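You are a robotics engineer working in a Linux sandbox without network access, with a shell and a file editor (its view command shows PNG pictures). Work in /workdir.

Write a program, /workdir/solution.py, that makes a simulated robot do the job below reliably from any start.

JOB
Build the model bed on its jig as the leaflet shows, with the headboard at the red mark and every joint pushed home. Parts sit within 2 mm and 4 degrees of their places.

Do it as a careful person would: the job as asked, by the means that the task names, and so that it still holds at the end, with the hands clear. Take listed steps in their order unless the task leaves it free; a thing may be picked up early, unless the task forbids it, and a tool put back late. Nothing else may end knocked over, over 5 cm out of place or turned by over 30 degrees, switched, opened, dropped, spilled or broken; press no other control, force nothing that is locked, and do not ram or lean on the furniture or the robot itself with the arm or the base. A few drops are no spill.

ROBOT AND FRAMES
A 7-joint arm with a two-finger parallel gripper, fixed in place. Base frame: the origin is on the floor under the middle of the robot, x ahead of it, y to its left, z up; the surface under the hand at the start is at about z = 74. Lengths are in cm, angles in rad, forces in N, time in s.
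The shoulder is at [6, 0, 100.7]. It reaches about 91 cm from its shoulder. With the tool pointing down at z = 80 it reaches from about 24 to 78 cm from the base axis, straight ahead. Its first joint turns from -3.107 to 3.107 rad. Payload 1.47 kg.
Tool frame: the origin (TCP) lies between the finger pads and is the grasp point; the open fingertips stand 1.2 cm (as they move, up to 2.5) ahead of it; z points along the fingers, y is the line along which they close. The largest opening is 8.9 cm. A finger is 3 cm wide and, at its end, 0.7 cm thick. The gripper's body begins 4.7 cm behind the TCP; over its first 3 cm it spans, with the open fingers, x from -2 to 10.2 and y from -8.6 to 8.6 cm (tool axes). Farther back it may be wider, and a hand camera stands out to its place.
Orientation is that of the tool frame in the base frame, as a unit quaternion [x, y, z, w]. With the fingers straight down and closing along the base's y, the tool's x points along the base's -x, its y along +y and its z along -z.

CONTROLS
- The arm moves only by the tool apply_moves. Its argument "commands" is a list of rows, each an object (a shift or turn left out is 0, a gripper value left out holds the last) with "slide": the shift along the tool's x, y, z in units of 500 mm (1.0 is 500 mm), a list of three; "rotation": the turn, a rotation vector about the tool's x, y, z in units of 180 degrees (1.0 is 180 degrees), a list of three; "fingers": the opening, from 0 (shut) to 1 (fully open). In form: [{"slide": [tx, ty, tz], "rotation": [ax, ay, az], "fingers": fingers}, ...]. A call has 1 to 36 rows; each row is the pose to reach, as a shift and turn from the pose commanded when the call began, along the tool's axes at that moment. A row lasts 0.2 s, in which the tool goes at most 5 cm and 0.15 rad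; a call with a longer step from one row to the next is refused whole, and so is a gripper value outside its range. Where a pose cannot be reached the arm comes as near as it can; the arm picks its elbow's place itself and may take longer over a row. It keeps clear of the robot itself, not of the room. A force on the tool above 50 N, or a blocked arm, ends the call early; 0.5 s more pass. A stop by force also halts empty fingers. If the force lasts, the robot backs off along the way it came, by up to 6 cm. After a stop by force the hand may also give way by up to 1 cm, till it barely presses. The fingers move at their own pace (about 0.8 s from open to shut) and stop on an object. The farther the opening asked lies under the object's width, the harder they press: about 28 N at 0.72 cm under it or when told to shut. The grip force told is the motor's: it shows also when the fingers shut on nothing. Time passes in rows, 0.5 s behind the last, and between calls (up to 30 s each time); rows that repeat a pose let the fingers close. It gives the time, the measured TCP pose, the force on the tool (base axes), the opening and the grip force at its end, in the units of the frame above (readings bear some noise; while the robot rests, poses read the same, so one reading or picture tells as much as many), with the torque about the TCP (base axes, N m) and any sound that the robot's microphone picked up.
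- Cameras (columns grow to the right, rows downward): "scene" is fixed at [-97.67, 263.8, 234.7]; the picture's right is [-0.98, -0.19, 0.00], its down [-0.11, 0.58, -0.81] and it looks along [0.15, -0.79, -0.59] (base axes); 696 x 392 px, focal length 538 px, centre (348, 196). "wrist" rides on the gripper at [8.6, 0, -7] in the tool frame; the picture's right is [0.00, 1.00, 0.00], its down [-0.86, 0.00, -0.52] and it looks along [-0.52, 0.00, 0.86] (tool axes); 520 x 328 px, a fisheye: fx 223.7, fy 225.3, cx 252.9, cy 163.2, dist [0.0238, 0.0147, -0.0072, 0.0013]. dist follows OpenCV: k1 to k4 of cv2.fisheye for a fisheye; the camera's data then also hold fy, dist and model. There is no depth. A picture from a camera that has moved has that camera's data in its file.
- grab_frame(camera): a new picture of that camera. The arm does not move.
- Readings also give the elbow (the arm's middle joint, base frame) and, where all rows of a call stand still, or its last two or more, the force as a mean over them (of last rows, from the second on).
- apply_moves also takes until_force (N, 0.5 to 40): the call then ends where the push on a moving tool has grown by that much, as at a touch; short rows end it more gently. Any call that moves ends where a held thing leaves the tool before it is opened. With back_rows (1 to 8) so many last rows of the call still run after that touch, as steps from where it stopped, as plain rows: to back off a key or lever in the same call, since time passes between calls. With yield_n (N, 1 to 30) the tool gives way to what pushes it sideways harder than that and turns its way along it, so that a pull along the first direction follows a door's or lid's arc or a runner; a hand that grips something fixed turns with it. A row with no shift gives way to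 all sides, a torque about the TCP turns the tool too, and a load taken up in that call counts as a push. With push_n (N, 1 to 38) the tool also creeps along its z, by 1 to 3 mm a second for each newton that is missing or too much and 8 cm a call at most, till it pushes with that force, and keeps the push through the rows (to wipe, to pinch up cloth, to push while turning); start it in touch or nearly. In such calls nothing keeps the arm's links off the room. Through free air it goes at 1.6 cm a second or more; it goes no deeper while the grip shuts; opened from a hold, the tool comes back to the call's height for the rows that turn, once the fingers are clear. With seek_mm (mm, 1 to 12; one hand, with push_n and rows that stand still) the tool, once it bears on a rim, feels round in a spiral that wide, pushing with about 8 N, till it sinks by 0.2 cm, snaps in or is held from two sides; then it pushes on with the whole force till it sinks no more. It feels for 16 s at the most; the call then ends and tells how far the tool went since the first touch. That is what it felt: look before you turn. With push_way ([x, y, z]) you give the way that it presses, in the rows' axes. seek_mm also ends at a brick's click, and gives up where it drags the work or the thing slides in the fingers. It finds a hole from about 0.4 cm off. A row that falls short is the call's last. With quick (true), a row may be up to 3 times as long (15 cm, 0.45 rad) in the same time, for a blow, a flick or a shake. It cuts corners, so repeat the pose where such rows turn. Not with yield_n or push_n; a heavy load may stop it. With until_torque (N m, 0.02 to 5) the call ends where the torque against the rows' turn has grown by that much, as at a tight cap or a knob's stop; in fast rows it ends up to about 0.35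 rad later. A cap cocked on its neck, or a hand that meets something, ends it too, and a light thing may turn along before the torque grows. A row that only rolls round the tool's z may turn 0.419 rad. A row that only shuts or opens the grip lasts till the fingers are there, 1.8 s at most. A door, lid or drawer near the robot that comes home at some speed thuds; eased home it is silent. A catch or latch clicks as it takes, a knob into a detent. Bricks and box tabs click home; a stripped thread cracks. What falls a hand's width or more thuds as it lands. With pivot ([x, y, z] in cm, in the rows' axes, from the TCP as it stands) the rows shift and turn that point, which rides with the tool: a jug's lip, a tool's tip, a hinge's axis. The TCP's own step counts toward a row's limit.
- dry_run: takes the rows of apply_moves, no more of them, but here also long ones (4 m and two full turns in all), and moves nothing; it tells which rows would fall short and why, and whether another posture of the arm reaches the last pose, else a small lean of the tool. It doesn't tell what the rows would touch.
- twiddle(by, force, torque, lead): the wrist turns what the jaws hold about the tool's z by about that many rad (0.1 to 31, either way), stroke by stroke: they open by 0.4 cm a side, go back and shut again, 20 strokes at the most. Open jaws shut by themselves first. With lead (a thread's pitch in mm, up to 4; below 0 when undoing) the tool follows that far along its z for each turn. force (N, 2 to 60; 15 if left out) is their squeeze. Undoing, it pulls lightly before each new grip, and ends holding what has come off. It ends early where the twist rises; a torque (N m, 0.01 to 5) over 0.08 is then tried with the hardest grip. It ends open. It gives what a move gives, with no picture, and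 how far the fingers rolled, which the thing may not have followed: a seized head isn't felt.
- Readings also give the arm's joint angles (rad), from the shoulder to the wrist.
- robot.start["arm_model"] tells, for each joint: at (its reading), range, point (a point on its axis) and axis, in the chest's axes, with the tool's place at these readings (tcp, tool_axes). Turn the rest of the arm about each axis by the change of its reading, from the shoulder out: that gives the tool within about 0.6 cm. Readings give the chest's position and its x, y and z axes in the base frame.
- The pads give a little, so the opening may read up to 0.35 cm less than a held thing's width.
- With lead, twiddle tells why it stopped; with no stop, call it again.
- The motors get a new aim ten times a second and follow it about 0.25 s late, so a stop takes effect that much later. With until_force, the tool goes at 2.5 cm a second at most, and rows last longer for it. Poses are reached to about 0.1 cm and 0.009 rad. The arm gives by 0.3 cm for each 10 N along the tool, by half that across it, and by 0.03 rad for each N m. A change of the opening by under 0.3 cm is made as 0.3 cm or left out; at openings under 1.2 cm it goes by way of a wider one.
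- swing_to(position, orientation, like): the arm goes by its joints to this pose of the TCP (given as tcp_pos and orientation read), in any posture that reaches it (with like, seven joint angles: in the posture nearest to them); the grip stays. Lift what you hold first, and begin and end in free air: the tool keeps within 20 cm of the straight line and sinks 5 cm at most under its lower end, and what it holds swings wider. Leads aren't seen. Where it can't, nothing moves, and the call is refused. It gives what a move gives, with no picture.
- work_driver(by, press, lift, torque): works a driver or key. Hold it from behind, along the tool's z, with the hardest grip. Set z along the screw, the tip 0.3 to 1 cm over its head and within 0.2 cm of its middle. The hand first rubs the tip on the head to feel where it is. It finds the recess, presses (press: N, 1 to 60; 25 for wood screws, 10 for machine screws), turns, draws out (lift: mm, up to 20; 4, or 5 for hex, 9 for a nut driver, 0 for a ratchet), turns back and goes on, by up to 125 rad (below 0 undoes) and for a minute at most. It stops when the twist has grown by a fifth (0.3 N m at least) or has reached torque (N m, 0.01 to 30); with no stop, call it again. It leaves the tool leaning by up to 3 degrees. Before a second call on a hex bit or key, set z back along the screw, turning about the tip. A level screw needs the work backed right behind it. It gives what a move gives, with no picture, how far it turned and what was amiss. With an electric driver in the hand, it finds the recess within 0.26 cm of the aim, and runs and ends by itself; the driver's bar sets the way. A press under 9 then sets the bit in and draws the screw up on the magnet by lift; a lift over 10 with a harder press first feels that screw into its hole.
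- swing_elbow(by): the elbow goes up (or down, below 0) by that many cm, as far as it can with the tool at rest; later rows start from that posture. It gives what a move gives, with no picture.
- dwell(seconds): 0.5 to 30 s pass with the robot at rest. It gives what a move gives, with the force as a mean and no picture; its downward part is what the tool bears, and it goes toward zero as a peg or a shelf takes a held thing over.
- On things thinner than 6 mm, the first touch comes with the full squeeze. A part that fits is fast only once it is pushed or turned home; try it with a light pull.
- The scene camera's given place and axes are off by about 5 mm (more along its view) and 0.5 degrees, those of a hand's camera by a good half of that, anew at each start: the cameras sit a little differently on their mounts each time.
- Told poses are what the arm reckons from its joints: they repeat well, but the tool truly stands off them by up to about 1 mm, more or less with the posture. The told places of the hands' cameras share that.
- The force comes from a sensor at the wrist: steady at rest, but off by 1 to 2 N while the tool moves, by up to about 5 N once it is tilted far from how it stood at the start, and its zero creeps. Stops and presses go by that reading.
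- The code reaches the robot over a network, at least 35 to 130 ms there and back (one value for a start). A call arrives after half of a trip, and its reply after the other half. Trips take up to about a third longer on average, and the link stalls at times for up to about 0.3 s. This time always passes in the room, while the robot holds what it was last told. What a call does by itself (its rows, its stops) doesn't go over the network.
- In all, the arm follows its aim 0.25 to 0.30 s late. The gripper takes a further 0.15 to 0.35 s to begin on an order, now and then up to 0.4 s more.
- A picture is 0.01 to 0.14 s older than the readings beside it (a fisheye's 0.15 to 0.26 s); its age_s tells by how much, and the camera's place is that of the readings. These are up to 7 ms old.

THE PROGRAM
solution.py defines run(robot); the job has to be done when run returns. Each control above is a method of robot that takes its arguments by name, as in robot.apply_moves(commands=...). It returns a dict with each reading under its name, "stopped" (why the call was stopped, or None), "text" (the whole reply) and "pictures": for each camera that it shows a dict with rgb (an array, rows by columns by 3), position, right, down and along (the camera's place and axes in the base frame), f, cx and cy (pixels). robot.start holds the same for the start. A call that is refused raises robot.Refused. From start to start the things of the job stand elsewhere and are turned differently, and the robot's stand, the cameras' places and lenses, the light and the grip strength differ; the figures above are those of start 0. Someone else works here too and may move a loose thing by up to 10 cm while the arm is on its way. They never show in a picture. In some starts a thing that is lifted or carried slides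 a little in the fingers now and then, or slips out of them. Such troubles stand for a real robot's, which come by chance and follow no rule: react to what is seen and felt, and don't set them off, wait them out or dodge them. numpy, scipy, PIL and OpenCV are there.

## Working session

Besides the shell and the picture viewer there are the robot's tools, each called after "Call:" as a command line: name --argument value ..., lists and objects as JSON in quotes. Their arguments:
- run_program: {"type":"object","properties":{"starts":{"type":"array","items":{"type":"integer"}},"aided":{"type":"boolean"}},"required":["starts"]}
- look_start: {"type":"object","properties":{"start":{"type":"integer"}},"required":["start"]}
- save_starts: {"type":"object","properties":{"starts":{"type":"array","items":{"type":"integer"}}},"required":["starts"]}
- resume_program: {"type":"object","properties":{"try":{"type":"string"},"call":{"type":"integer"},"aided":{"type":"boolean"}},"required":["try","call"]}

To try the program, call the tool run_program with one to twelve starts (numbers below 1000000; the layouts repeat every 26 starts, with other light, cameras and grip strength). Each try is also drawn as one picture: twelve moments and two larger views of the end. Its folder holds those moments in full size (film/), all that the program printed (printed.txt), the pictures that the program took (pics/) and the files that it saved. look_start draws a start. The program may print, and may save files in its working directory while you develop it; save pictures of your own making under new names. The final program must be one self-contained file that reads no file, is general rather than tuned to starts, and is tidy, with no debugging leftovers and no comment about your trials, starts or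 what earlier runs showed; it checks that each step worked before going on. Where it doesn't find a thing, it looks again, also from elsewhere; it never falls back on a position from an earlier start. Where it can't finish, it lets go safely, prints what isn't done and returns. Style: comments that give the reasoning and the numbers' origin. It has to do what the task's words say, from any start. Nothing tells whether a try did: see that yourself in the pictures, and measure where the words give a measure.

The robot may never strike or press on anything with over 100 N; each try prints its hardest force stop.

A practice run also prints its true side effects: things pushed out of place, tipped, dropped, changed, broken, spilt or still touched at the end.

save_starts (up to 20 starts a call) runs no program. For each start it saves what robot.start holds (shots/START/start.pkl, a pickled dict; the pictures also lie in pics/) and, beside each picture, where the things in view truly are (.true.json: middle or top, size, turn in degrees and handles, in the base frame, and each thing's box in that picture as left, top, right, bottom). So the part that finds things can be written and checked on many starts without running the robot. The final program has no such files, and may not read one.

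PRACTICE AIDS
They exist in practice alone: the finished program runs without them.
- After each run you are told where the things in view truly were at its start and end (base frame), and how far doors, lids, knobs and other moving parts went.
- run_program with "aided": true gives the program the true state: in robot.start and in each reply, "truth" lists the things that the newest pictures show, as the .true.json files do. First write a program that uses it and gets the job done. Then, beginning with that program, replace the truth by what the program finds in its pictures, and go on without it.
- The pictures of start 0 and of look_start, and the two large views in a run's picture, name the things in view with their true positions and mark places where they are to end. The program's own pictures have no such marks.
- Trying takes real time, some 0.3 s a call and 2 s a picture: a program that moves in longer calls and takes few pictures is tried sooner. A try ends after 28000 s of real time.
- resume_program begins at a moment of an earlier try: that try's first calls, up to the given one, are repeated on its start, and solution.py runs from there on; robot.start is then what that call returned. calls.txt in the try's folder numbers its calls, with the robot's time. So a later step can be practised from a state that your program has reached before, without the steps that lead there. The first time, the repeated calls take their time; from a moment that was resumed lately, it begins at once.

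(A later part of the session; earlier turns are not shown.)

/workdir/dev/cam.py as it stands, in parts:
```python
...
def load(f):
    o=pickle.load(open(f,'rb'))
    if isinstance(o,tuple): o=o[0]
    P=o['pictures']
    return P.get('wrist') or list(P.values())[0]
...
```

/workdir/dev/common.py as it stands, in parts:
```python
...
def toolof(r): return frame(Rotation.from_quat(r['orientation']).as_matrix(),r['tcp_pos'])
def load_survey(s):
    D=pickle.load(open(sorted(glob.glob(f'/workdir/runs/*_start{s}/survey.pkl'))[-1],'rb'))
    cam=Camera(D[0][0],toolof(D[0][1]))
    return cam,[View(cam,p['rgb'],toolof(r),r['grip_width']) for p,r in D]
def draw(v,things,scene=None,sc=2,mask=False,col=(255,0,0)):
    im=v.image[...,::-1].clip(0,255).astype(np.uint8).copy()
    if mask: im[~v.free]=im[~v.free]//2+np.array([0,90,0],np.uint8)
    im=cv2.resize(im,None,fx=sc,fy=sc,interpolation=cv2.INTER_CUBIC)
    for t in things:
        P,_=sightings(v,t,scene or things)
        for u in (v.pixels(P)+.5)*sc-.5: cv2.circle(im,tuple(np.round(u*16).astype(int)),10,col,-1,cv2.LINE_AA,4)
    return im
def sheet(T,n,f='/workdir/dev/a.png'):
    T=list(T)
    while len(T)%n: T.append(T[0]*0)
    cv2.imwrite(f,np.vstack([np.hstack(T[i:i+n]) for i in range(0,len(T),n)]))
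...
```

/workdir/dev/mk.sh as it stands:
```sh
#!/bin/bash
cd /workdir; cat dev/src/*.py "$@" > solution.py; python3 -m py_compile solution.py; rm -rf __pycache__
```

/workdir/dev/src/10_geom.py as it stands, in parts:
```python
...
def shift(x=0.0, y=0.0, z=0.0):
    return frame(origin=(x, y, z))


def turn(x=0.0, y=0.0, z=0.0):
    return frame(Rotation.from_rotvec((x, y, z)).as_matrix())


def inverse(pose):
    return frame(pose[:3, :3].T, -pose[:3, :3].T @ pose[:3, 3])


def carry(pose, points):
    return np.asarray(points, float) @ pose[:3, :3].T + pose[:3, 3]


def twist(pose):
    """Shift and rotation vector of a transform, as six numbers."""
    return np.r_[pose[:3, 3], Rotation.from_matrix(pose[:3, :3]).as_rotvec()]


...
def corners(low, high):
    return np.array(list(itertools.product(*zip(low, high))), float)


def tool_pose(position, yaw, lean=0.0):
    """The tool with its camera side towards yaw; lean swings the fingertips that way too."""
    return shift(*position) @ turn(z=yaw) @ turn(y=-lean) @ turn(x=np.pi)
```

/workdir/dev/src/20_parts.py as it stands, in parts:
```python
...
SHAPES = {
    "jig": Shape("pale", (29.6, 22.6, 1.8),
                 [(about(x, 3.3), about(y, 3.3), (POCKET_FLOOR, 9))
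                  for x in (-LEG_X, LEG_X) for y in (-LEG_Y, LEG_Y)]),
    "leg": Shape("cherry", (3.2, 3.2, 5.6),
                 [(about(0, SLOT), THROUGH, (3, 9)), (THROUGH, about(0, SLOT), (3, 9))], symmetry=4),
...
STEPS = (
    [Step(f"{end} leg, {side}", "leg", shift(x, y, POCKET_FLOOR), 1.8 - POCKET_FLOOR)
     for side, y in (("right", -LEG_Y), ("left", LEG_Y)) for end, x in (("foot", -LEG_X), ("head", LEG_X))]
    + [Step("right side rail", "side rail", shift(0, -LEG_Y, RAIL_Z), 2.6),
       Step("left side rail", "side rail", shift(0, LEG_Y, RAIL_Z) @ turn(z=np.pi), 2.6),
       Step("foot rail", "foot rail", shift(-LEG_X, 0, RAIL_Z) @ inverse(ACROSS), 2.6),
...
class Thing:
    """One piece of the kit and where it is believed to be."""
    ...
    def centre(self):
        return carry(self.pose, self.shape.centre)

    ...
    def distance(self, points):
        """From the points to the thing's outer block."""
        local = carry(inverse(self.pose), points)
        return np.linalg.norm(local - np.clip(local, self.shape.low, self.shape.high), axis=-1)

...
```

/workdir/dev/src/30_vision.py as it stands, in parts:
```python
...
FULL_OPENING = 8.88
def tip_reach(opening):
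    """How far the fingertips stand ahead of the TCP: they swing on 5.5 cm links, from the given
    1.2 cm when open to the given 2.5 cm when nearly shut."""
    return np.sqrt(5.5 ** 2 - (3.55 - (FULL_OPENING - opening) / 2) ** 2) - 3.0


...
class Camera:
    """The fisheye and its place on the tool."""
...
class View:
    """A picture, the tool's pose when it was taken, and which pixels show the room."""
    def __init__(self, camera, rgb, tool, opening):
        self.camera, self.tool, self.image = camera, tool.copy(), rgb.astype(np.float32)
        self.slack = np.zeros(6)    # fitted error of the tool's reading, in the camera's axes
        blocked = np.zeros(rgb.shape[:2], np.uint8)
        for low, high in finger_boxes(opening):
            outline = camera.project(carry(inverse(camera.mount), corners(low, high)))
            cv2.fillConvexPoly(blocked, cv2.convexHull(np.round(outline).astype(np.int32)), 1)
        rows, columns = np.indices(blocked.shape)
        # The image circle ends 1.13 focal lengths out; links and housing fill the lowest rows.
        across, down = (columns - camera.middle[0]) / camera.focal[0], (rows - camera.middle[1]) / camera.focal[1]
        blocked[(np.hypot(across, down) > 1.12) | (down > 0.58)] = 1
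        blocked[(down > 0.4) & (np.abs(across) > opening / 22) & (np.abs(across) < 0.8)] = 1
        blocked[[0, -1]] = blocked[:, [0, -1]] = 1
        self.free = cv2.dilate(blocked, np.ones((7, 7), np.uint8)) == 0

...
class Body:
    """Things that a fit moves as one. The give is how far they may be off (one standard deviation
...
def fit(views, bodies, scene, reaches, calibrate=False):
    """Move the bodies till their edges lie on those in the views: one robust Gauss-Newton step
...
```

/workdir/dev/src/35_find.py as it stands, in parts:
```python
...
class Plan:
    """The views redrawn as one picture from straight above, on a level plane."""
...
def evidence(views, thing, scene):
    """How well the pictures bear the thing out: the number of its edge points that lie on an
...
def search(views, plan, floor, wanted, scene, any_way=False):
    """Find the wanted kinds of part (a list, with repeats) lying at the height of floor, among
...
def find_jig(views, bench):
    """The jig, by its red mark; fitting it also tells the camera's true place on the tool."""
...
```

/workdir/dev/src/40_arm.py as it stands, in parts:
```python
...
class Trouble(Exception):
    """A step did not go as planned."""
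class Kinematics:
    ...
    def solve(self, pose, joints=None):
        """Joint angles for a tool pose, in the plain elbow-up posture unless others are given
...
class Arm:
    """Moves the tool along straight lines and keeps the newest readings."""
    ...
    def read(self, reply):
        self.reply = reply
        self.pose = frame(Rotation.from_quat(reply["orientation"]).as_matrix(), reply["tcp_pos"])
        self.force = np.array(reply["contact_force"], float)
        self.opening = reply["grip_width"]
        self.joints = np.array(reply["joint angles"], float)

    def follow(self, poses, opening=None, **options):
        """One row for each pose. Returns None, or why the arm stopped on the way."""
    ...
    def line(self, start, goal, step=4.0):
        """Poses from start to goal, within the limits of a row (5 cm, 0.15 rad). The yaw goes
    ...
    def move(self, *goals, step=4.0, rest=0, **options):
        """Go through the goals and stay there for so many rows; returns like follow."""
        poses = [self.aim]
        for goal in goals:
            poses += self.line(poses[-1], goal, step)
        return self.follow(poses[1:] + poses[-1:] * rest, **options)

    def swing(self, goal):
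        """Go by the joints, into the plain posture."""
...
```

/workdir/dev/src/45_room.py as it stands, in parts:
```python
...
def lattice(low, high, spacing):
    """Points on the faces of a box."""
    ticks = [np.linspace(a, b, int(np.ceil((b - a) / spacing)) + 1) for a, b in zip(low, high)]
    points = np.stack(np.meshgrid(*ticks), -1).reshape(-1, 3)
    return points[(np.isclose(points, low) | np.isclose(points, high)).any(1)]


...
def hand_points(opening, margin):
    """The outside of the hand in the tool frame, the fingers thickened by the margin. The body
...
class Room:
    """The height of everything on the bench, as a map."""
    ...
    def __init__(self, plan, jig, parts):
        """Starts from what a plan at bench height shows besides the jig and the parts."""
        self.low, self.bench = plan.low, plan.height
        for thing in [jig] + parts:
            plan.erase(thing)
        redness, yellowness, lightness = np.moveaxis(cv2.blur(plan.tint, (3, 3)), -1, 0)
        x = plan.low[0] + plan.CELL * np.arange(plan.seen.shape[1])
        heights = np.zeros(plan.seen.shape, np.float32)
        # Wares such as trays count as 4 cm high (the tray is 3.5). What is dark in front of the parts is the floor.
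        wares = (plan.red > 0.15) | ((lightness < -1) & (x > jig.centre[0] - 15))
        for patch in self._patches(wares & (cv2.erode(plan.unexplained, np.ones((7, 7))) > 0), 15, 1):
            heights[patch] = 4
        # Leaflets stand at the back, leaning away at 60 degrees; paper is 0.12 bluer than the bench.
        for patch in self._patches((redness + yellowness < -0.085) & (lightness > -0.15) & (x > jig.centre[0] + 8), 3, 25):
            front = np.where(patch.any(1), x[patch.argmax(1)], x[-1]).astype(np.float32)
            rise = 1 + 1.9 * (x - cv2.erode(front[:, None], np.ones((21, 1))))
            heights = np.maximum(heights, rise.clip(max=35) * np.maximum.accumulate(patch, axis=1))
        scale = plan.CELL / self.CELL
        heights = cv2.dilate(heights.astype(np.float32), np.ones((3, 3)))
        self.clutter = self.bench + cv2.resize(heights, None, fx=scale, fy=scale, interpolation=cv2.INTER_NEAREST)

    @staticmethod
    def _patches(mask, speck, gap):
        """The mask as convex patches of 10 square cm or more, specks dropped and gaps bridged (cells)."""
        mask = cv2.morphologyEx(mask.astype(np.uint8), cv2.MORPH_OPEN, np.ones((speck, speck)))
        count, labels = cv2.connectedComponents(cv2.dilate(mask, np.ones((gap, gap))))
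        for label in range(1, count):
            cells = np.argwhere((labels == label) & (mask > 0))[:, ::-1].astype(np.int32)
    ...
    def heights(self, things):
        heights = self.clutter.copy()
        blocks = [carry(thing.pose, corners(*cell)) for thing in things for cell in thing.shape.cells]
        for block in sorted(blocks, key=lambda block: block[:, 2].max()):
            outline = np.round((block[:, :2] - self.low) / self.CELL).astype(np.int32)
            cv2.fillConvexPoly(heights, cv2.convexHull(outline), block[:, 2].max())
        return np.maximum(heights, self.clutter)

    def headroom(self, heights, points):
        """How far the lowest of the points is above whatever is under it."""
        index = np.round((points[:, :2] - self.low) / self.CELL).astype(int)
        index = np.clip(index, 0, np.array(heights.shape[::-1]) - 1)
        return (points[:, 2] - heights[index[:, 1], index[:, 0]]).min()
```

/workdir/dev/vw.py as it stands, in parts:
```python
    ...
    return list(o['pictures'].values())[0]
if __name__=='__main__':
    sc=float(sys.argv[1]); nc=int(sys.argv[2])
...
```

```bash
cd /workdir && cat > dev/src/50_plan.py <<'E'
# ----------------------------------------------------------------------------------------------
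# Choosing grips and paths
# ----------------------------------------------------------------------------------------------

# part: the part's pose, turned by one of its symmetries; hold: the tool in that frame
Grip = collections.namedtuple("Grip", "cost part hold width opening")
LOOK_HEIGHT = 7.0       # from this far above its grip, the camera has a part's ends in view


def grip_options(thing, rolls):
    """Ways to take a part by its y faces, as (cost, part, tool). Leaning the tool between the
    faces, or gripping off centre, brings far places within reach; so does a roll, at the price
    of tipping the part as the fingers shut."""
    shape = thing.shape
    width = shape.size[1]
    top, bottom = thing.corners()[:, 2].max(), thing.corners()[:, 2].min()
    for k, side in itertools.product(range(shape.symmetry), (1, -1)):
        part = thing.pose @ turn(z=2 * np.pi * k / shape.symmetry)
        closing = side * part[:3, 1]
        if abs(closing[2]) > 0.3:
            continue
        yaw = np.arctan2(closing[0], -closing[1])
        ahead = np.array([np.cos(yaw), np.sin(yaw), 0])
        length = np.abs(ahead @ part[:3, :3]) @ shape.size
        spots = [x for x in np.arange(-7, 7.1, 1.75) if x == 0 or abs(x) < length / 2 - 1.4]
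        depths = {min(d, top - bottom - 0.2) for d in ((3.2, 2.2) if length < 4 else (2.0, 1.5, 1.1, 0.65))}
        for lean, roll in itertools.product(np.arange(-3, 7) * 0.15, rolls):
            tool = tool_pose((0, 0, 0), yaw, lean) @ turn(x=roll) @ shift(z=-tip_reach(width))
            # The pads' lowest corner goes to the depth, and the middle of their hold on the spot.
            lowest = 1.5 * abs(np.sin(lean)) + (width / 2 + 0.7) * abs(np.sin(roll))
            for along, depth in itertools.product(spots, depths):
                spot = thing.centre + (along + 0.9 * np.sin(lean)) * ahead
                spot[2] = top - depth + lowest
                yield (along / 5) ** 2 + (max(depths) - depth) / 2 + 15 * abs(roll), part, shift(*spot) @ tool


class Planner:
    def __init__(self, arm, room):
        self.arm, self.kinematics, self.room = arm, arm.kinematics, room

    def outward(self, pose, by):
        bearing = self.kinematics.bearing(pose[:3, 3])
        return shift(by * np.cos(bearing), by * np.sin(bearing)) @ pose

    def strain(self, tool, rise):
        """The cost of a tool pose that is come at from so far above. Upright is best: the push
        then runs along the fingers. So are a wrist near its middle and an arm not quite stretched."""
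        spare = min(self.kinematics.spare(tool), self.kinematics.spare(shift(z=rise) @ tool))
        tilt, swivel = np.arccos(-tool[2, 2].clip(-1, 1)), abs(self.kinematics.swivel(tool))
        if spare < 0.3 or tilt > 1 or swivel > 2.6:
            return np.inf
        return 4 * tilt ** 2 + 0.03 * swivel ** 4 + 0.2 * max(0, 2.5 - spare) ** 2

    def clear(self, heights, tool, opening, margin=0.15):
        return self.room.headroom(heights, carry(tool, hand_points(round(opening, 1), margin))) > 0.05

    def grip(self, thing, others, seat=None, entry=0, rolls=(0,)):
        """The easiest grip that can take the thing where it lies and put it on the seat, or None."""
        heights, width = self.room.heights(others), thing.shape.size[1]
        options = []
        for cost, part, tool in grip_options(thing, rolls):
            cost += self.strain(tool, LOOK_HEIGHT)
            if seat is not None and cost < np.inf:
                cost += self.strain(seat @ inverse(part) @ tool, entry + 2)
            if cost < np.inf:
                options += [(cost + tight, part, tool, spare) for spare, tight in ((1.6, 0), (0.9, 0.15), (0.5, 0.5))]
        for cost, part, tool, spare in sorted(options, key=lambda option: option[0]):
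            ends = [(tool, spare)] + ([] if seat is None else [(seat @ inverse(part) @ tool, 0.6)])
            if (all(self.clear(heights, pose, width + spare) for pose, spare in ends)
                    and all(self.kinematics.solve(pose) is not None for pose, _ in ends)):
                return Grip(cost, part, inverse(part) @ tool, width, width + spare)
        return None

    def lay_bys(self, kind, others, jig):
        """Free places near the jig to stand a part upright, those farthest from everything first."""
        shape = SHAPES[kind]
        free = (self.room.heights(others) <= self.room.bench) & self.room.used
        space = cv2.distanceTransform(free.astype(np.uint8), cv2.DIST_L2, 3) * self.room.CELL
        spine = np.linspace(-1, 1, 15)[:, None] * (shape.size[0] / 2, 0, 0)
        places = []
        for x, y, yaw in itertools.product(np.arange(-26, 9, 2), np.arange(-28, 29, 2), np.arange(8) * np.pi / 4):
            pose = shift(jig.centre[0] + x, jig.centre[1] + y, self.room.bench) @ turn(z=yaw)
            room = self.room.read(space, carry(pose, spine)).min() - shape.size[1] / 2
            if room > 1.5:
                places.append((room, pose))
        chosen = []
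        for _, pose in sorted(places, key=lambda place: -place[0]):
            if all(np.linalg.norm(pose[:3, 3] - other[:3, 3]) > 8 or pose[:3, 0] @ other[:3, 0] < 0.9 for other in chosen):
                chosen.append(pose)
                yield pose

    def detour(self, thing, others, jig, seat, entry):
        """A place to set the thing down from where it can be seated easily, and the grip for it."""
        for rolls in ((0,), (-0.24, -0.12, 0.12, 0.24)):
            if self.grip(thing, others, rolls=rolls) is None:
                continue
            ways = []
            for place in itertools.islice(self.lay_bys(thing.kind, others, jig), 40):
                first = self.grip(thing, others, place, 0, rolls)
                second = first and self.grip(Thing(thing.kind, place), others, seat, entry)
                if second:
                    ways.append((first.cost + 3 * second.cost, place, first))
                if len(ways) == 6:
                    break
            if ways:
                return min(ways, key=lambda way: way[0])[1:]
        return None, None

    def within_reach(self, pose):
        for _ in range(60):
            if self.kinematics.spare(pose) > 0.3:
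                break
            pose = self.outward(pose, -0.5)
        return pose

    def path(self, goal, things, body):
        """Poses that take the body (points in the tool frame) up, across and down to the goal, as
        low as leaves 1.5 cm to the sides and below on the way across."""
        heights = cv2.dilate(self.room.heights(things), np.ones((31, 31)))
        start = self.arm.aim
        for rise, pull in sorted(itertools.product(range(0, 30, 2), (0, 8, 16)), key=sum):
            level = max(start[2, 3], goal[2, 3]) + rise
            ends = [self.within_reach(shift(z=level - pose[2, 3]) @ pose) for pose in (start, goal)]
            across = self.arm.line(*ends)
            bow = np.sin(np.pi * np.arange(1, len(across) + 1) / len(across))
            across = [self.outward(pose, -pull * k) for pose, k in zip(across, bow)]
            if all(self.room.headroom(heights, carry(pose, body)) > 1.5 for pose in ends[:1] + across):
                # The arm cuts corners by about one row, so it pauses above both ends.
                return ends[:1] * 2 + [self.within_reach(pose) for pose in across] + ends[1:] + [goal]
        raise Trouble("no free path")


E
python3 - <<'E'
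s=open('/workdir/dev/src/45_room.py').read()
a=s.index('    def headroom(')
s=s[:a]+'''    def read(self, chart, points):
        index = np.round((points[:, :2] - self.low) / self.CELL).astype(int)
        index = np.clip(index, 0, np.array(chart.shape[::-1]) - 1)
        return chart[index[:, 1], index[:, 0]]

    def headroom(self, heights, points):
        """How far the lowest of the points is above whatever is under it."""
        return (points[:, 2] - self.read(heights, points)).min()


'''
s=s.replace('''interpolation=cv2.INTER_NEAREST)
''','''interpolation=cv2.INTER_NEAREST)
        # Between the places where the kit was laid out there is surely bench.
        self.used = self._fill(np.zeros(self.clutter.shape, np.uint8), np.vstack([t.corners() for t in parts]), 1) > 0

    def _fill(self, chart, points, value):
        cells = np.round((points[:, :2] - self.low) / self.CELL).astype(np.int32)
        return cv2.fillConvexPoly(chart, cv2.convexHull(cells), value)
''')
s=s.replace('''            outline = np.round((block[:, :2] - self.low) / self.CELL).astype(np.int32)
            cv2.fillConvexPoly(heights, cv2.convexHull(outline), block[:, 2].max())
''','''            self._fill(heights, block, block[:, 2].max())
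''').replace("self.low, self.bench = plan.low, plan.height","self.low, self.bench = plan.low, np.float32(plan.height)")
open('/workdir/dev/src/45_room.py','w').write(s)
E
cat > dev/t4.py <<'E'
exec(open('/workdir/dev/common.py').read())
class R: pass
for s in map(int,sys.argv[1:]):
    cam,V=load_survey(s)
    F=[Thing(*k) for k in pickle.load(open(f'/workdir/dev/found{s}.pkl','rb'))]
    r=R(); r.start=pickle.load(open(f'/workdir/shots/{s}/start.pkl','rb'))
    arm=Arm(r); P=Planner(arm,Room(Plan(V,*BENCH_AREA,74),F[0],F[1:]))
    out=[];t=time.time();loose=F[1:]
    for st in STEPS:
        seat=F[0].pose@st.seat
        C=[(P.grip(th,[f for f in F if f is not th],seat,st.entry),th) for th in loose if th.kind==st.kind]
        g,th=min(C,key=lambda c:c[0].cost if c[0] else 99)
        if g is None or g.cost>2.5:
            O=[f for f in F if f is not th]
            pl,g1=P.detour(th,O,F[0],seat,st.entry)
            if pl is None: out.append(st.kind+':NONE'+str(th.centre[:2].round()))
            else: out.append(f"{st.kind[:4]}:{'-' if g is None else round(g.cost,1)}>{g1.cost:.1f}+{P.grip(Thing(th.kind,pl),O,seat,st.entry).cost:.1f}@{pl[0,3]:.0f},{pl[1,3]:.0f}")
        th.pose=seat;loose.remove(th)
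    print(s,round(time.time()-t),' | '.join(out))
E
python3 dev/t4.py 0 1 2 3 4 5 6 7 8 9
```

```text
0 5 foot:->0.6+0.1@46,16 | slat:4.5>4.5+0.0@62,-6 | post:->5.0+0.3@66,-10 | post:->5.4+0.0@54,-10
1 4 slat:5.7>5.1+0.0@55,-4 | post:->5.1+0.0@59,-10 | post:6.6>5.3+0.0@49,-10
2 5 slat:4.4>4.4+0.0@66,-10 | post:->5.1+0.1@66,-16 | post:->5.3+0.0@56,-16
3 5 slat:6.0>5.5+0.0@58,-4 | post:->5.0+0.2@60,-10 | post:->5.3+0.0@56,-10 | cap:2.9>2.9+0.0@56,46
4 5 slat:->7.5+0.0@52,-1 | post:6.3>4.9+0.0@50,-5 | post:6.6>5.5+0.0@48,-5
5 9 slat:->5.4+0.0@67,-17 | post:->8.6+0.2@63,-21 | post:->5.1+0.0@63,-21
6 5 slat:->7.5+0.0@48,-1 | post:6.3>5.0+0.0@52,-5 | post:6.6>5.6+0.0@48,-5
7 5 slat:->4.9+0.0@62,-11 | post:->5.0+0.1@66,-15 | post:->5.6+0.0@56,-15
8 8 head:->0.3+0.1@46,8 | post:->8.4+0.1@56,-26 | post:->5.0+0.0@54,-26
9 4 post:->5.1+0.0@59,-26 | post:->6.0+0.0@49,-26
```

```bash
cd /workdir
cat > dev/src/60_build.py <<'E'
# ----------------------------------------------------------------------------------------------
# Building
# ----------------------------------------------------------------------------------------------

# Camera places 28 cm over the bench, with the hand's yaw and lean: three overlapping rows over
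# all that the arm can reach, then two views with the hand turned, which show up the mount's error.
SURVEY = [(40, -30, -0.4, 0.25), (40, -8, 0, 0.2), (40, 14, 0, 0.2), (38, 36, 0.2, 0.25), (36, 58, 0.5, 0.25),
          (54, 60, 0.4, 0.5), (53, 42, 0.2, 0.4), (54, 24, 0, 0.35), (54, 2, 0, 0.35), (54, -22, -0.2, 0.4),
          (62, -42, -0.4, 0.55), (71, -24, -0.2, 0.5), (71, -4, 0, 0.5), (70, 16, 0, 0.5), (67, 38, 0.2, 0.55),
          (54, 26, 1.7, 0), (54, 2, -1.4, 0)]
BENCH_HEIGHT = 74.0


class Builder:
    def __init__(self, robot):
        self.robot, self.arm = robot, Arm(robot)
        self.camera = Camera(robot.start["pictures"]["wrist"], self.arm.pose)
        self.jig, self.loose, self.built = None, [], {}
        self.held = self.hold = None

    @property
    def assembly(self):
        return [self.jig, *self.built.values()]

    @property
    def scene(self):
        return self.assembly + self.loose

    def look(self):
        # A picture is up to 0.26 s old; the 0.5 s that pass behind a move's last row cover that.
        picture = self.robot.grab_frame(camera="wrist")["pictures"]["wrist"]
        return View(self.camera, picture["rgb"], self.arm.pose, self.arm.opening)

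    def camera_at(self, x, y, z, yaw, lean):
        tool = tool_pose((0, 0, 0), yaw, lean)
        return shift(*((x, y, z) - carry(tool, self.camera.mount[:3, 3]))) @ tool

    def survey(self):
        arm = self.arm
        arm.move(shift(z=max(0, BENCH_HEIGHT + 28 - arm.pose[2, 3])) @ arm.aim, opening=FULL_OPENING)
        arm.swing(tool_pose((44, np.clip(arm.pose[1, 3], -15, 15), BENCH_HEIGHT + 30), 0, 0.2))
        views = []
        for x, y, yaw, lean in SURVEY:
            arm.move(self.camera_at(x, y, BENCH_HEIGHT + 28, yaw, lean), rest=2)
            views.append(self.look())
        dump("survey", views)  #D
        self.jig = find_jig(views, BENCH_HEIGHT)
        fit(views, [Body([self.jig], (1, 1, 0.5, 0.001, 0.001, 0.1))], [self.jig],
            (12, 10, 8, 6, 5, 4, 3, 3, 2), calibrate=True)
        bench = self.jig.pose[2, 3]
        self.loose = search(views, Plan(views, *BENCH_AREA, bench + 0.9), bench, [s.kind for s in STEPS], [self.jig])
        fit(views, [Body([t], (1, 1, 0.5, 0.003, 0.003, 0.1)) for t in self.scene], self.scene,
            (6, 5, 4, 3, 3, 2, 2, 2, 2), calibrate=True)
        self.room = Room(Plan(views, *BENCH_AREA, self.jig.pose[2, 3]), self.jig, self.loose)
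        self.planner = Planner(arm, self.room)
        self.surveyed = self.jig.pose
        log("survey", len(self.loose), twist(self.jig.pose), self.camera.mount[:3, 3])  #D

    def travel(self, goal, opening=None):
        body = hand_points(round(max(self.arm.opening, opening or 0), 1), 0)
        if self.held:
            shape = self.held.shape
            body = np.vstack([body, carry(inverse(self.hold), lattice(shape.low, shape.high, 1))])
        why = self.arm.move(*self.planner.path(goal, self.scene, body), rest=2, opening=opening)
        if why:
            raise Trouble(f"stopped on the way: {why}")

    def others(self, thing):
        return [other for other in self.scene if other is not thing]

    def pick(self, thing, grip, seat, entry):
        arm = self.arm
        self.travel(shift(z=LOOK_HEIGHT) @ grip.part @ grip.hold, grip.opening)
        view = self.look()
        before = thing.pose
        near = [t for t in self.scene if t.distance(thing.centre) < 15]
        fit([view], [Body([t], (0.3, 0.3, 0.05, 0.002, 0.002, 0.03)) for t in near if t in self.loose], near, (8, 6, 4, 3, 2, 2))
        good, expected = evidence([view], thing, near)
        snap(view, near)  #D
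        part = thing.pose @ inverse(before) @ grip.part
        tool = part @ grip.hold
        why = arm.move(shift(z=2.5) @ tool, step=2.5)
        why = arm.move(tool, step=0.6, rest=1, until_force=8)
        pose = arm.pose
        arm.follow([arm.aim], opening=0)
        log(" pick", thing.kind, f"cost {grip.cost:.1f} moved", twist(inverse(before) @ thing.pose)[[0, 1, 5]], f"ev {good:.0f}/{expected}", why,  #D
            "err", twist(inverse(tool) @ pose), "w", arm.opening, arm.reply["finger_force"], arm.force)  #D
        self.loose.remove(thing)
        self.held, self.hold = thing, inverse(part) @ arm.pose

    def sight(self, scene):
        """A picture of the held part over the work; both are fitted to it."""
        view, held = self.look(), self.held
        held.pose = self.arm.pose @ inverse(self.hold)
        before = held.pose
        anchor = self.arm.pose @ shift(z=tip_reach(self.arm.opening) - 1)
        back = self.surveyed @ inverse(self.jig.pose)
        for thing in self.assembly:
            thing.pose = back @ thing.pose
        bodies = [Body([held], (0.3, 0.05, 0.2, 0.01, 0.03, 0.005), anchor),
                  Body(self.assembly, (0.15, 0.15, 0.1, 0.002, 0.002, 0.004), shift(*held.centre))]
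        spread = fit([view], bodies, self.scene + [held], (8, 6, 4, 3, 2, 2, 2))
        self.hold = inverse(held.pose) @ self.arm.pose
        snap(view, self.assembly + [held])  #D
        log("  hand", bodies[0].moved, "work", bodies[1].moved, "ev %.0f/%d" % evidence([view], held, self.scene + [held]))  #D
        return view

    def seat(self, step):
        arm, held = self.arm, self.held
        self.travel(shift(z=step.entry + 1.0) @ self.jig.pose @ step.seat @ self.hold)
        self.sight(self.scene)
        for _ in range(1):
            goal = shift(z=step.entry + 0.4) @ self.jig.pose @ step.seat @ self.hold
            arm.move(goal, rest=2)
        self.sight(self.scene)
        target = self.jig.pose @ step.seat
        log("  off", twist(inverse(target) @ arm.pose @ inverse(self.hold)), "F", arm.force)  #D
        checkpoint(self, "hover")  #D
        down = (arm.pose @ inverse(self.hold))[2, 3] - target[2, 3]
        why = arm.move(shift(z=-down - 1.2) @ arm.aim, step=0.2, rest=2, until_force=12)
        log("  down", why, twist(inverse(target) @ arm.pose @ inverse(self.hold)), "F", arm.force, arm.reply["text"][:150])  #D
        self.sight(self.scene)
        log("  seated", twist(inverse(self.jig.pose @ step.seat) @ held.pose))  #D
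        self.release()
        held.pose = self.jig.pose @ step.seat
        self.built[step.name] = held

    def release(self):
        arm = self.arm
        arm.follow([arm.aim], opening=self.held.shape.size[1] + 0.8)
        self.held = None
        arm.move(shift(z=LOOK_HEIGHT) @ arm.aim, step=2, rest=1)

    def set_down(self, place):
        arm, held = self.arm, self.held
        self.travel(shift(z=1.5) @ place @ self.hold)
        self.sight(self.scene)
        arm.move(shift(z=0.6) @ place @ self.hold)
        why = arm.move(shift(z=-1.2) @ arm.aim, step=0.15, rest=2, until_force=3)
        log("  set down", why, twist(inverse(place) @ arm.pose @ inverse(self.hold)), "F", arm.force)  #D
        self.release()
        held.pose = place
        self.loose.append(held)

    def do(self, step):
        seat = self.jig.pose @ step.seat
        choices = [(self.planner.grip(t, self.others(t), seat, step.entry), t) for t in self.loose if t.kind == step.kind]
        grip, thing = min(choices, key=lambda choice: choice[0].cost if choice[0] else np.inf)
        if grip is None or grip.cost > 2.5:
            place, first = self.planner.detour(thing, self.others(thing), self.jig, seat, step.entry)
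            self.pick(thing, first, place, 0)
            self.set_down(place)
            grip = self.planner.grip(thing, self.others(thing), seat, step.entry)
        self.pick(thing, grip, seat, step.entry)
        self.seat(step)


E
cat > dev/dbg.py <<'E'
import pickle
np.set_printoptions(precision=3,suppress=True,linewidth=200)
LOG=open('log.txt','w'); NS=[0]; NC=[0]
def log(*a): print(*a,file=LOG,flush=True)
def dump(name,views): pickle.dump([(v.image.astype(np.uint8),v.tool) for v in views],open(name+'.pkl','wb'))
def snap(v,things):
    NS[0]+=1
    pickle.dump((v.image.astype(np.uint8),v.tool,v.camera.mount,v.opening,[(t.kind,t.pose) for t in things]),open(f'v{NS[0]:03d}.pkl','wb'))
    log(f'   [v{NS[0]} call {NC[0]}]')
def checkpoint(b,tag):
    T=lambda t:None if t is None else (t.kind,t.pose)
    pickle.dump(dict(jig=T(b.jig),loose=[T(t) for t in b.loose],built={k:T(t) for k,t in b.built.items()},held=T(b.held),hold=b.hold,aim=b.arm.aim,reply={k:v for k,v in b.arm.reply.items() if k not in('pictures','truth')},
      cam=b.camera.__dict__,surveyed=b.surveyed,kin=b.arm.kinematics.__dict__),open(f'c{NC[0]:04d}.pkl','wb'))
    if not hasattr(b,'roomsaved'):
        b.roomsaved=1; np.savez_compressed('room.npz',**b.room.__dict__)
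    log(f'   <checkpoint {tag} call {NC[0]}>')
class Counted:
    def __init__(s,r): s.r=r; s.start=r.start; s.Refused=r.Refused
    def __getattr__(s,n):
        def f(**k):
            NC[0]+=1
            return getattr(s.r,n)(**k)
        return f
E
cat > dev/x_run.py <<'E'
def run(robot):
    b=Builder(Counted(robot)); b.survey()
    for step in STEPS[:8]:
        log(step.name,b.arm.reply['clock']); checkpoint(b,'step'); b.do(step)
    b.travel(b.camera_at(b.jig.centre[0],b.jig.centre[1],100,0,.4),FULL_OPENING); snap(b.look(),b.assembly)
E
sed -i 's/self.camera, self.tool, self.image = camera, tool.copy(), rgb.astype(np.float32)/self.camera, self.tool, self.opening = camera, tool.copy(), opening\n        self.image = rgb.astype(np.float32)/' dev/src/30_vision.py
dev/mk.sh dev/dbg.py dev/x_run.py
```

```text
(no output)
```

Call:
run_program --starts '[0]'

```text
start 0: the program ran to its end; ended at 259 s after 155 calls; force stops 0; side effects: none; picture: runs/010_start0/film.png
truly, at the start (base frame, cm): model leg middle [47.2, 35.2, 76.8], turned -20.0 degrees; model leg middle [47.3, 44.5, 76.8], turned -52.0 degrees; model leg middle [41.8, -12.8, 76.8], turned 90.0 degrees; model leg middle [47.2, -8.5, 76.8], turned 21.0 degrees; long side rail middle [42.2, 16.6, 75.3], turned 86.0 degrees; long side rail middle [47.2, 17.1, 75.3], turned -91.0 degrees; foot rail middle [67.6, 0.5, 75.3], turned -174.0 degrees; notched head rail middle [63.5, 36.5, 75.3], turned 177.0 degrees; centre beam middle [57.3, -3.9, 74.7], turned -1.0 degrees; model slat middle [69.8, -7.7, 74.5], turned 4.0 degrees; model slat middle [65.6, -13.5, 74.5], turned -9.0 degrees; model slat middle [66.0, -18.5, 74.5], turned 1.0 degrees; model slat middle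 [68.6, -22.7, 74.5], turned -6.0 degrees; model slat middle [64.3, 59.9, 74.5], turned 1.0 degrees; forked post middle [41.8, 55.9, 75.0], turned -7.0 degrees; forked post middle [52.8, -19.9, 75.0], turned -1.0 degrees
truly, at the end (base frame, cm): model leg middle [55.3, 6.0, 77.8], turned 0.0 degrees; model leg middle [72.3, 6.0, 77.8], turned 0.0 degrees; model leg middle [72.2, 29.0, 77.8], turned -180.0 degrees; model leg middle [55.3, 29.0, 77.8], turned 90.0 degrees; long side rail middle [72.2, 17.5, 79.3], turned 90.0 degrees; long side rail middle [55.2, 17.5, 79.3], turned -90.0 degrees; foot rail middle [63.8, 6.0, 79.3], turned 0.0 degrees; notched head rail middle [63.7, 29.0, 79.3], turned 180.0 degrees; centre beam middle [57.3, -3.9, 74.7], turned -1.0 degrees; model slat middle [69.8, -7.7, 74.5], turned 4.0 degrees; model slat middle [65.6, -13.5, 74.5], turned -9.0 degrees; model slat middle [66.0, -18.5, 74.5], turned 1.0 degrees; model slat middle [68.6, -22.7, 74.5], turned -6.0 degrees; model slat middle [64.3, 59.9, 74.5], turned 1.0 degrees; forked post middle [41.8, 55.9, 75.0], turned -7.0 degrees; forked post middle [52.8, -19.9, 75.0], turned -1.0 degrees
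```

```bash
cd /workdir; grep -v '^   [<\[]' runs/010_start0/log.txt | cut -c1-230; cat > dev/sn.py <<'E'
exec(open('/workdir/dev/common.py').read())
def load_snap(d,n):
    im,tool,mount,op,T=pickle.load(open(f'{d}/v{n:03d}.pkl','rb'))
    st=pickle.load(open('/workdir/shots/0/start.pkl','rb'))
    cam=Camera(st['pictures']['wrist'],toolof(st)); cam.mount=mount
    return View(cam,im,tool,op),[Thing(*t) for t in T]
if __name__=='__main__':
    d=glob.glob('/workdir/runs/'+sys.argv[1]+'*')[0]; I=[]
    sc=float(os.environ.get('SC',1.5))
    for n in sys.argv[2:]:
        v,T=load_snap(d,abs(int(n))); im=draw(v,T if int(n)>0 else [],sc=sc); cv2.putText(im,n,(5,25),0,.8,(0,255,255),2); I.append(im)
    sheet(I,min(len(I),int(1600/520/sc)))
E
python3 dev/sn.py 010 3 19 27 33
```

```text
survey 20 [63.817 17.547 73.891 -0.001  0.     1.571] [ 8.593 -0.095 -7.172]
foot leg, right 47.0
 pick leg cost 0.1 moved [ 0.113  0.084 -0.   ] ev 165/204 None err [-0.074 -0.111 -0.079  0.001  0.003  0.   ] w 3.2 28.1 [0.4 0.1 0.1]
  hand [-0.073 -0.075  0.039  0.004  0.006  0.001] work [-0.007 -0.047  0.024  0.     0.    -0.   ] ev 104/144
  hand [ 0.007 -0.006 -0.009  0.001  0.     0.001] work [-0.018 -0.052  0.005  0.    -0.    -0.   ] ev 104/143
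  off [ 0.054  0.086  1.349  0.008 -0.006 -0.004] F [ 0.5 -0.1 -0.1]
  down stopped in row 12: the force on the tool changed by as much as was asked; the commanded pose now lies on the row's line, as far along as the tool got [-0.06   0.029  0.119  0.003 -0.003 -0.002] F [ 1.  -1.7  0.9] clock: 87.
tcp_pos: [72.26, 5.93, 79.8]
orientation: [0.708, 0.707, 0.0, 0.001]
contact_force: [1.0, -1.7, 0.9]
torque: [-0.06, -0.02, 0.05]
grip_wid
  hand [0.008 0.001 0.025 0.001 0.013 0.001] work [-0.021 -0.045  0.019 -0.     0.     0.001] ev 91/128
  seated [-0.012  0.027  0.081  0.003 -0.017 -0.005]
head leg, right 90.4
 pick leg cost 0.5 moved [0.049 0.003 0.001] ev 171/214 None err [-0.053 -0.08  -0.061 -0.002  0.     0.001] w 3.2 27.6 [ 0.   0.  -0.4]
  hand [-0.084 -0.062  0.074 -0.     0.01   0.001] work [-0.039 -0.027  0.026 -0.     0.     0.001] ev 104/142
  hand [ 0.021 -0.002 -0.015 -0.001  0.002  0.001] work [-0.061 -0.055  0.031 -0.     0.    -0.001] ev 97/142
  off [ 0.183  0.08   1.364 -0.001 -0.002  0.002] F [ 0.1 -0.3 -0.2]
  down stopped in row 9: the force on the tool changed by as much as was asked; the commanded pose now lies on the row's line, as far along as the tool got [ 0.224  0.02   0.894 -0.001 -0.002  0.005] F [ 0.  -0.6  0.7] clock: 108.
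tcp_pos: [72.21, 28.99, 80.79]
orientation: [0.703, 0.708, 0.05, -0.048]
contact_force: [0.0, -0.6, 0.7]
torque: [0.1, 0.06, 0.01]
grip_w
  hand [-0.05   0.001  0.018  0.004 -0.002  0.   ] work [-0.024 -0.074  0.014 -0.     0.     0.   ] ev 100/134
  seated [0.187 0.072 0.886 0.003 0.    0.004]
foot leg, left 111.7
 pick leg cost 0.1 moved [ 0.015  0.009 -0.002] ev 156/204 None err [ 0.018  0.012  0.002  0.001 -0.001  0.001] w 3.2 27.6 [ 0.8 -0.4 -0.2]
  hand [-0.063  0.034  0.054 -0.     0.007  0.001] work [ 0.018 -0.036  0.063  0.     0.     0.002] ev 99/141
  hand [-0.011 -0.001  0.016  0.     0.003  0.001] work [ 0.014 -0.032  0.069 -0.001  0.    -0.002] ev 103/141
  off [ 0.029  0.137  1.373  0.003 -0.006 -0.005] F [ 0.5 -0.2 -0.4]
  down stopped in row 11: the force on the tool changed by as much as was asked; the commanded pose now lies on the row's line, as far along as the tool got [-0.094  0.047  0.064  0.003 -0.003 -0.002] F [ 0.7 -2.7  1.3] clock: 127
tcp_pos: [55.29, 6.01, 79.76]
orientation: [0.708, 0.706, -0.005, 0.002]
contact_force: [0.7, -2.7, 1.3]
torque: [-0.06, 0.04, 0.05]
grip
  hand [ 0.04   0.005 -0.04  -0.002  0.004  0.001] work [ 0.018 -0.013  0.039 -0.     0.001  0.001] ev 83/127
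  seated [-0.062  0.038  0.132  0.    -0.006 -0.006]
head leg, left 130.8
 pick leg cost 0.0 moved [0.08  0.014 0.002] ev 162/204 None err [ 0.069 -0.092  0.017 -0.002 -0.002 -0.002] w 3.2 28.3 [ 0.6  0.3 -0.2]
  hand [-0.098 -0.068  0.047  0.005  0.005 -0.   ] work [-0.023 -0.039  0.047 -0.     0.    -0.001] ev 107/142
  hand [-0.016 -0.003  0.017  0.002  0.001  0.   ] work [ 0.002 -0.051  0.059  0.     0.001  0.   ] ev 106/142
  off [ 0.123  0.108  1.317  0.003 -0.001  0.001] F [ 0.6  0.2 -0.2]
  down stopped in row 8: the force on the tool changed by as much as was asked; the commanded pose now lies on the row's line, as far along as the tool got [ 0.154  0.108  0.817  0.003 -0.001  0.001] F [0.9 0.4 0.6] clock: 147.4
tcp_pos: [55.19, 29.34, 80.47]
orientation: [0.706, 0.708, -0.001, 0.005]
contact_force: [0.9, 0.4, 0.6]
torque: [-0.02, 0.11, -0.01]
gri
  hand [-0.007  0.001 -0.027 -0.001 -0.002  0.   ] work [ 0.012 -0.05   0.031 -0.     0.001 -0.   ] ev 98/132
  seated [ 0.143  0.114  0.873  0.002 -0.     0.001]
right side rail 150.3
 pick side rail cost 0.1 moved [-0.028 -0.065 -0.001] ev 245/278 None err [-0.089 -0.048 -0.044 -0.003 -0.002 -0.004] w 1.2 27.4 [ 0.1 -0.1  0.7]
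  hand [-0.03  -0.026 -0.084 -0.003 -0.001 -0.001] work [ 0.002 -0.022  0.021  0.     0.001 -0.002] ev 94/118
  hand [-0.004 -0.002  0.006 -0.002 -0.002 -0.   ] work [-0.024 -0.035  0.016  0.     0.001 -0.001] ev 91/118
  off [-0.033  0.005  3.008 -0.005  0.005  0.001] F [ 0.1  0.2 -0.3]
  down stopped in row 21: the force on the tool changed by as much as was asked; the commanded pose now lies on the row's line, as far along as the tool got [ 0.006 -0.056  0.208 -0.005  0.002  0.001] F [0.  0.3 1. ] clock: 167.9
tcp_pos: [72.32, 17.46, 80.98]
orientation: [0.706, 0.708, -0.001, 0.002]
contact_force: [0.0, 0.3, 1.0]
torque: [0.06, 0.1, 0.02]
grip_w
  hand [-0.01  -0.006  0.016 -0.002 -0.005 -0.001] work [ 0.004 -0.058  0.006 -0.     0.    -0.001] ev 95/119
  seated [ 0.012 -0.022  0.203 -0.007  0.007  0.001]
left side rail 171.1
 pick side rail cost 0.1 moved [ 0.027 -0.018  0.001] ev 219/248 None err [-0.058 -0.046 -0.038 -0.002 -0.004  0.002] w 1.2 28.1 [ 0.4 -0.2  0.3]
  hand [-0.012 -0.051 -0.037 -0.001 -0.004  0.002] work [-0.014 -0.02   0.159  0.    -0.001 -0.002] ev 102/119
  hand [-0.001 -0.002 -0.002 -0.    -0.     0.   ] work [ 0.005 -0.049  0.185  0.    -0.001 -0.002] ev 101/119
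  off [ 0.029 -0.076  3.019 -0.002 -0.007 -0.004] F [ 0.6  0.1 -0.1]
  down stopped in row 20: the force on the tool changed by as much as was asked; the commanded pose now lies on the row's line, as far along as the tool got [-0.057 -0.047  0.049 -0.001 -0.005 -0.001] F [0.6 0.1 0.5] clock: 187.8
tcp_pos: [55.28, 17.51, 81.02]
orientation: [0.708, 0.706, -0.002, 0.001]
contact_force: [0.6, 0.1, 0.5]
torque: [0.09, 0.1, 0.05]
grip_w
  hand [-0.011  0.009  0.017  0.001 -0.003 -0.001] work [ 0.015 -0.024  0.157 -0.    -0.002 -0.002] ev 99/119
  seated [-0.017 -0.047  0.06  -0.003 -0.007 -0.001]
foot rail 190.7
 pick foot rail cost 0.6 moved [ 0.016 -0.001  0.002] ev 149/170 None err [-0.096  0.152  0.133  0.002 -0.004  0.003] w 1.2 27.5 [0.5 0.7 1.3]
  hand [-0.011  0.022  0.082  0.001 -0.005  0.002] work [ 0.083  0.025  0.071  0.001 -0.001  0.   ] ev 48/54
  set down stopped in row 7: the force on the tool changed by as much as was asked; the commanded pose now lies on the row's line, as far along as the tool got [ 0.006  0.064 -0.062 -0.003 -0.007 -0.002] F [0.6 0.3 0.3]
 pick foot rail cost 0.1 moved [-0.133  0.027 -0.003] ev 150/172 None err [-0.036  0.018  0.012  0.003 -0.003 -0.005] w 1.2 27.7 [0.5 0.2 0.2]
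  hand [-0.033  0.016 -0.046  0.     0.001 -0.002] work [-0.11  -0.014  0.184  0.003 -0.    -0.001] ev 49/54
  hand [ 0.001  0.006 -0.01  -0.    -0.003 -0.001] work [-0.113 -0.004  0.183  0.003 -0.    -0.001] ev 50/54
  off [ 0.029  0.024  2.965 -0.006  0.006  0.006] F [0.7 0.1 0. ]
  down stopped in row 20: the force on the tool changed by as much as was asked; the commanded pose now lies on the row's line, as far along as the tool got [ 0.113 -0.032  0.065 -0.006  0.004  0.006] F [ 0.  -0.4  1.1] clock: 233
tcp_pos: [63.82, 6.05, 80.97]
orientation: [1.0, 0.003, -0.002, -0.001]
contact_force: [0.0, -0.4, 1.1]
torque: [-0.04, 0.02, -0.04]
grip
  hand [-0.024  0.007  0.011 -0.    -0.009  0.   ] work [-0.056 -0.012  0.075  0.     0.     0.002] ev 45/54
  seated [ 0.018 -0.021  0.163 -0.004  0.013  0.002]
head rail 236.1
 pick head rail cost 0.0 moved [-0.008 -0.068  0.   ] ev 163/198 None err [-0.003  0.026 -0.053  0.006 -0.004  0.002] w 1.2 27.7 [0.9 0.  0.2]
  hand [-0.088  0.023  0.004  0.001 -0.003  0.001] work [-0.103 -0.054  0.202 -0.002  0.    -0.   ] ev 70/85
  hand [-0.013  0.009  0.019  0.001 -0.002 -0.001] work [-0.081 -0.074  0.172 -0.002  0.    -0.   ] ev 73/83
  off [ 0.073  0.074  2.985  0.001 -0.006 -0.002] F [ 0.7 -0.1 -0.7]
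  down stopped in row 21: the force on the tool changed by as much as was asked; the commanded pose now lies on the row's line, as far along as the tool got [-0.016 -0.041  0.036 -0.001 -0.006 -0.002] F [ 0.7 -0.2  0.8] clock: 253
tcp_pos: [63.85, 29.02, 81.07]
orientation: [1.0, -0.001, -0.003, -0.001]
contact_force: [0.7, -0.2, 0.8]
torque: [0.01, 0.19, 0.03]
grip
  hand [-0.025  0.017  0.035  0.    -0.002 -0.001] work [-0.022 -0.071  0.16  -0.003  0.001 -0.002] ev 66/80
  seated [ 0.071 -0.015  0.013 -0.002 -0.007  0.001]
```

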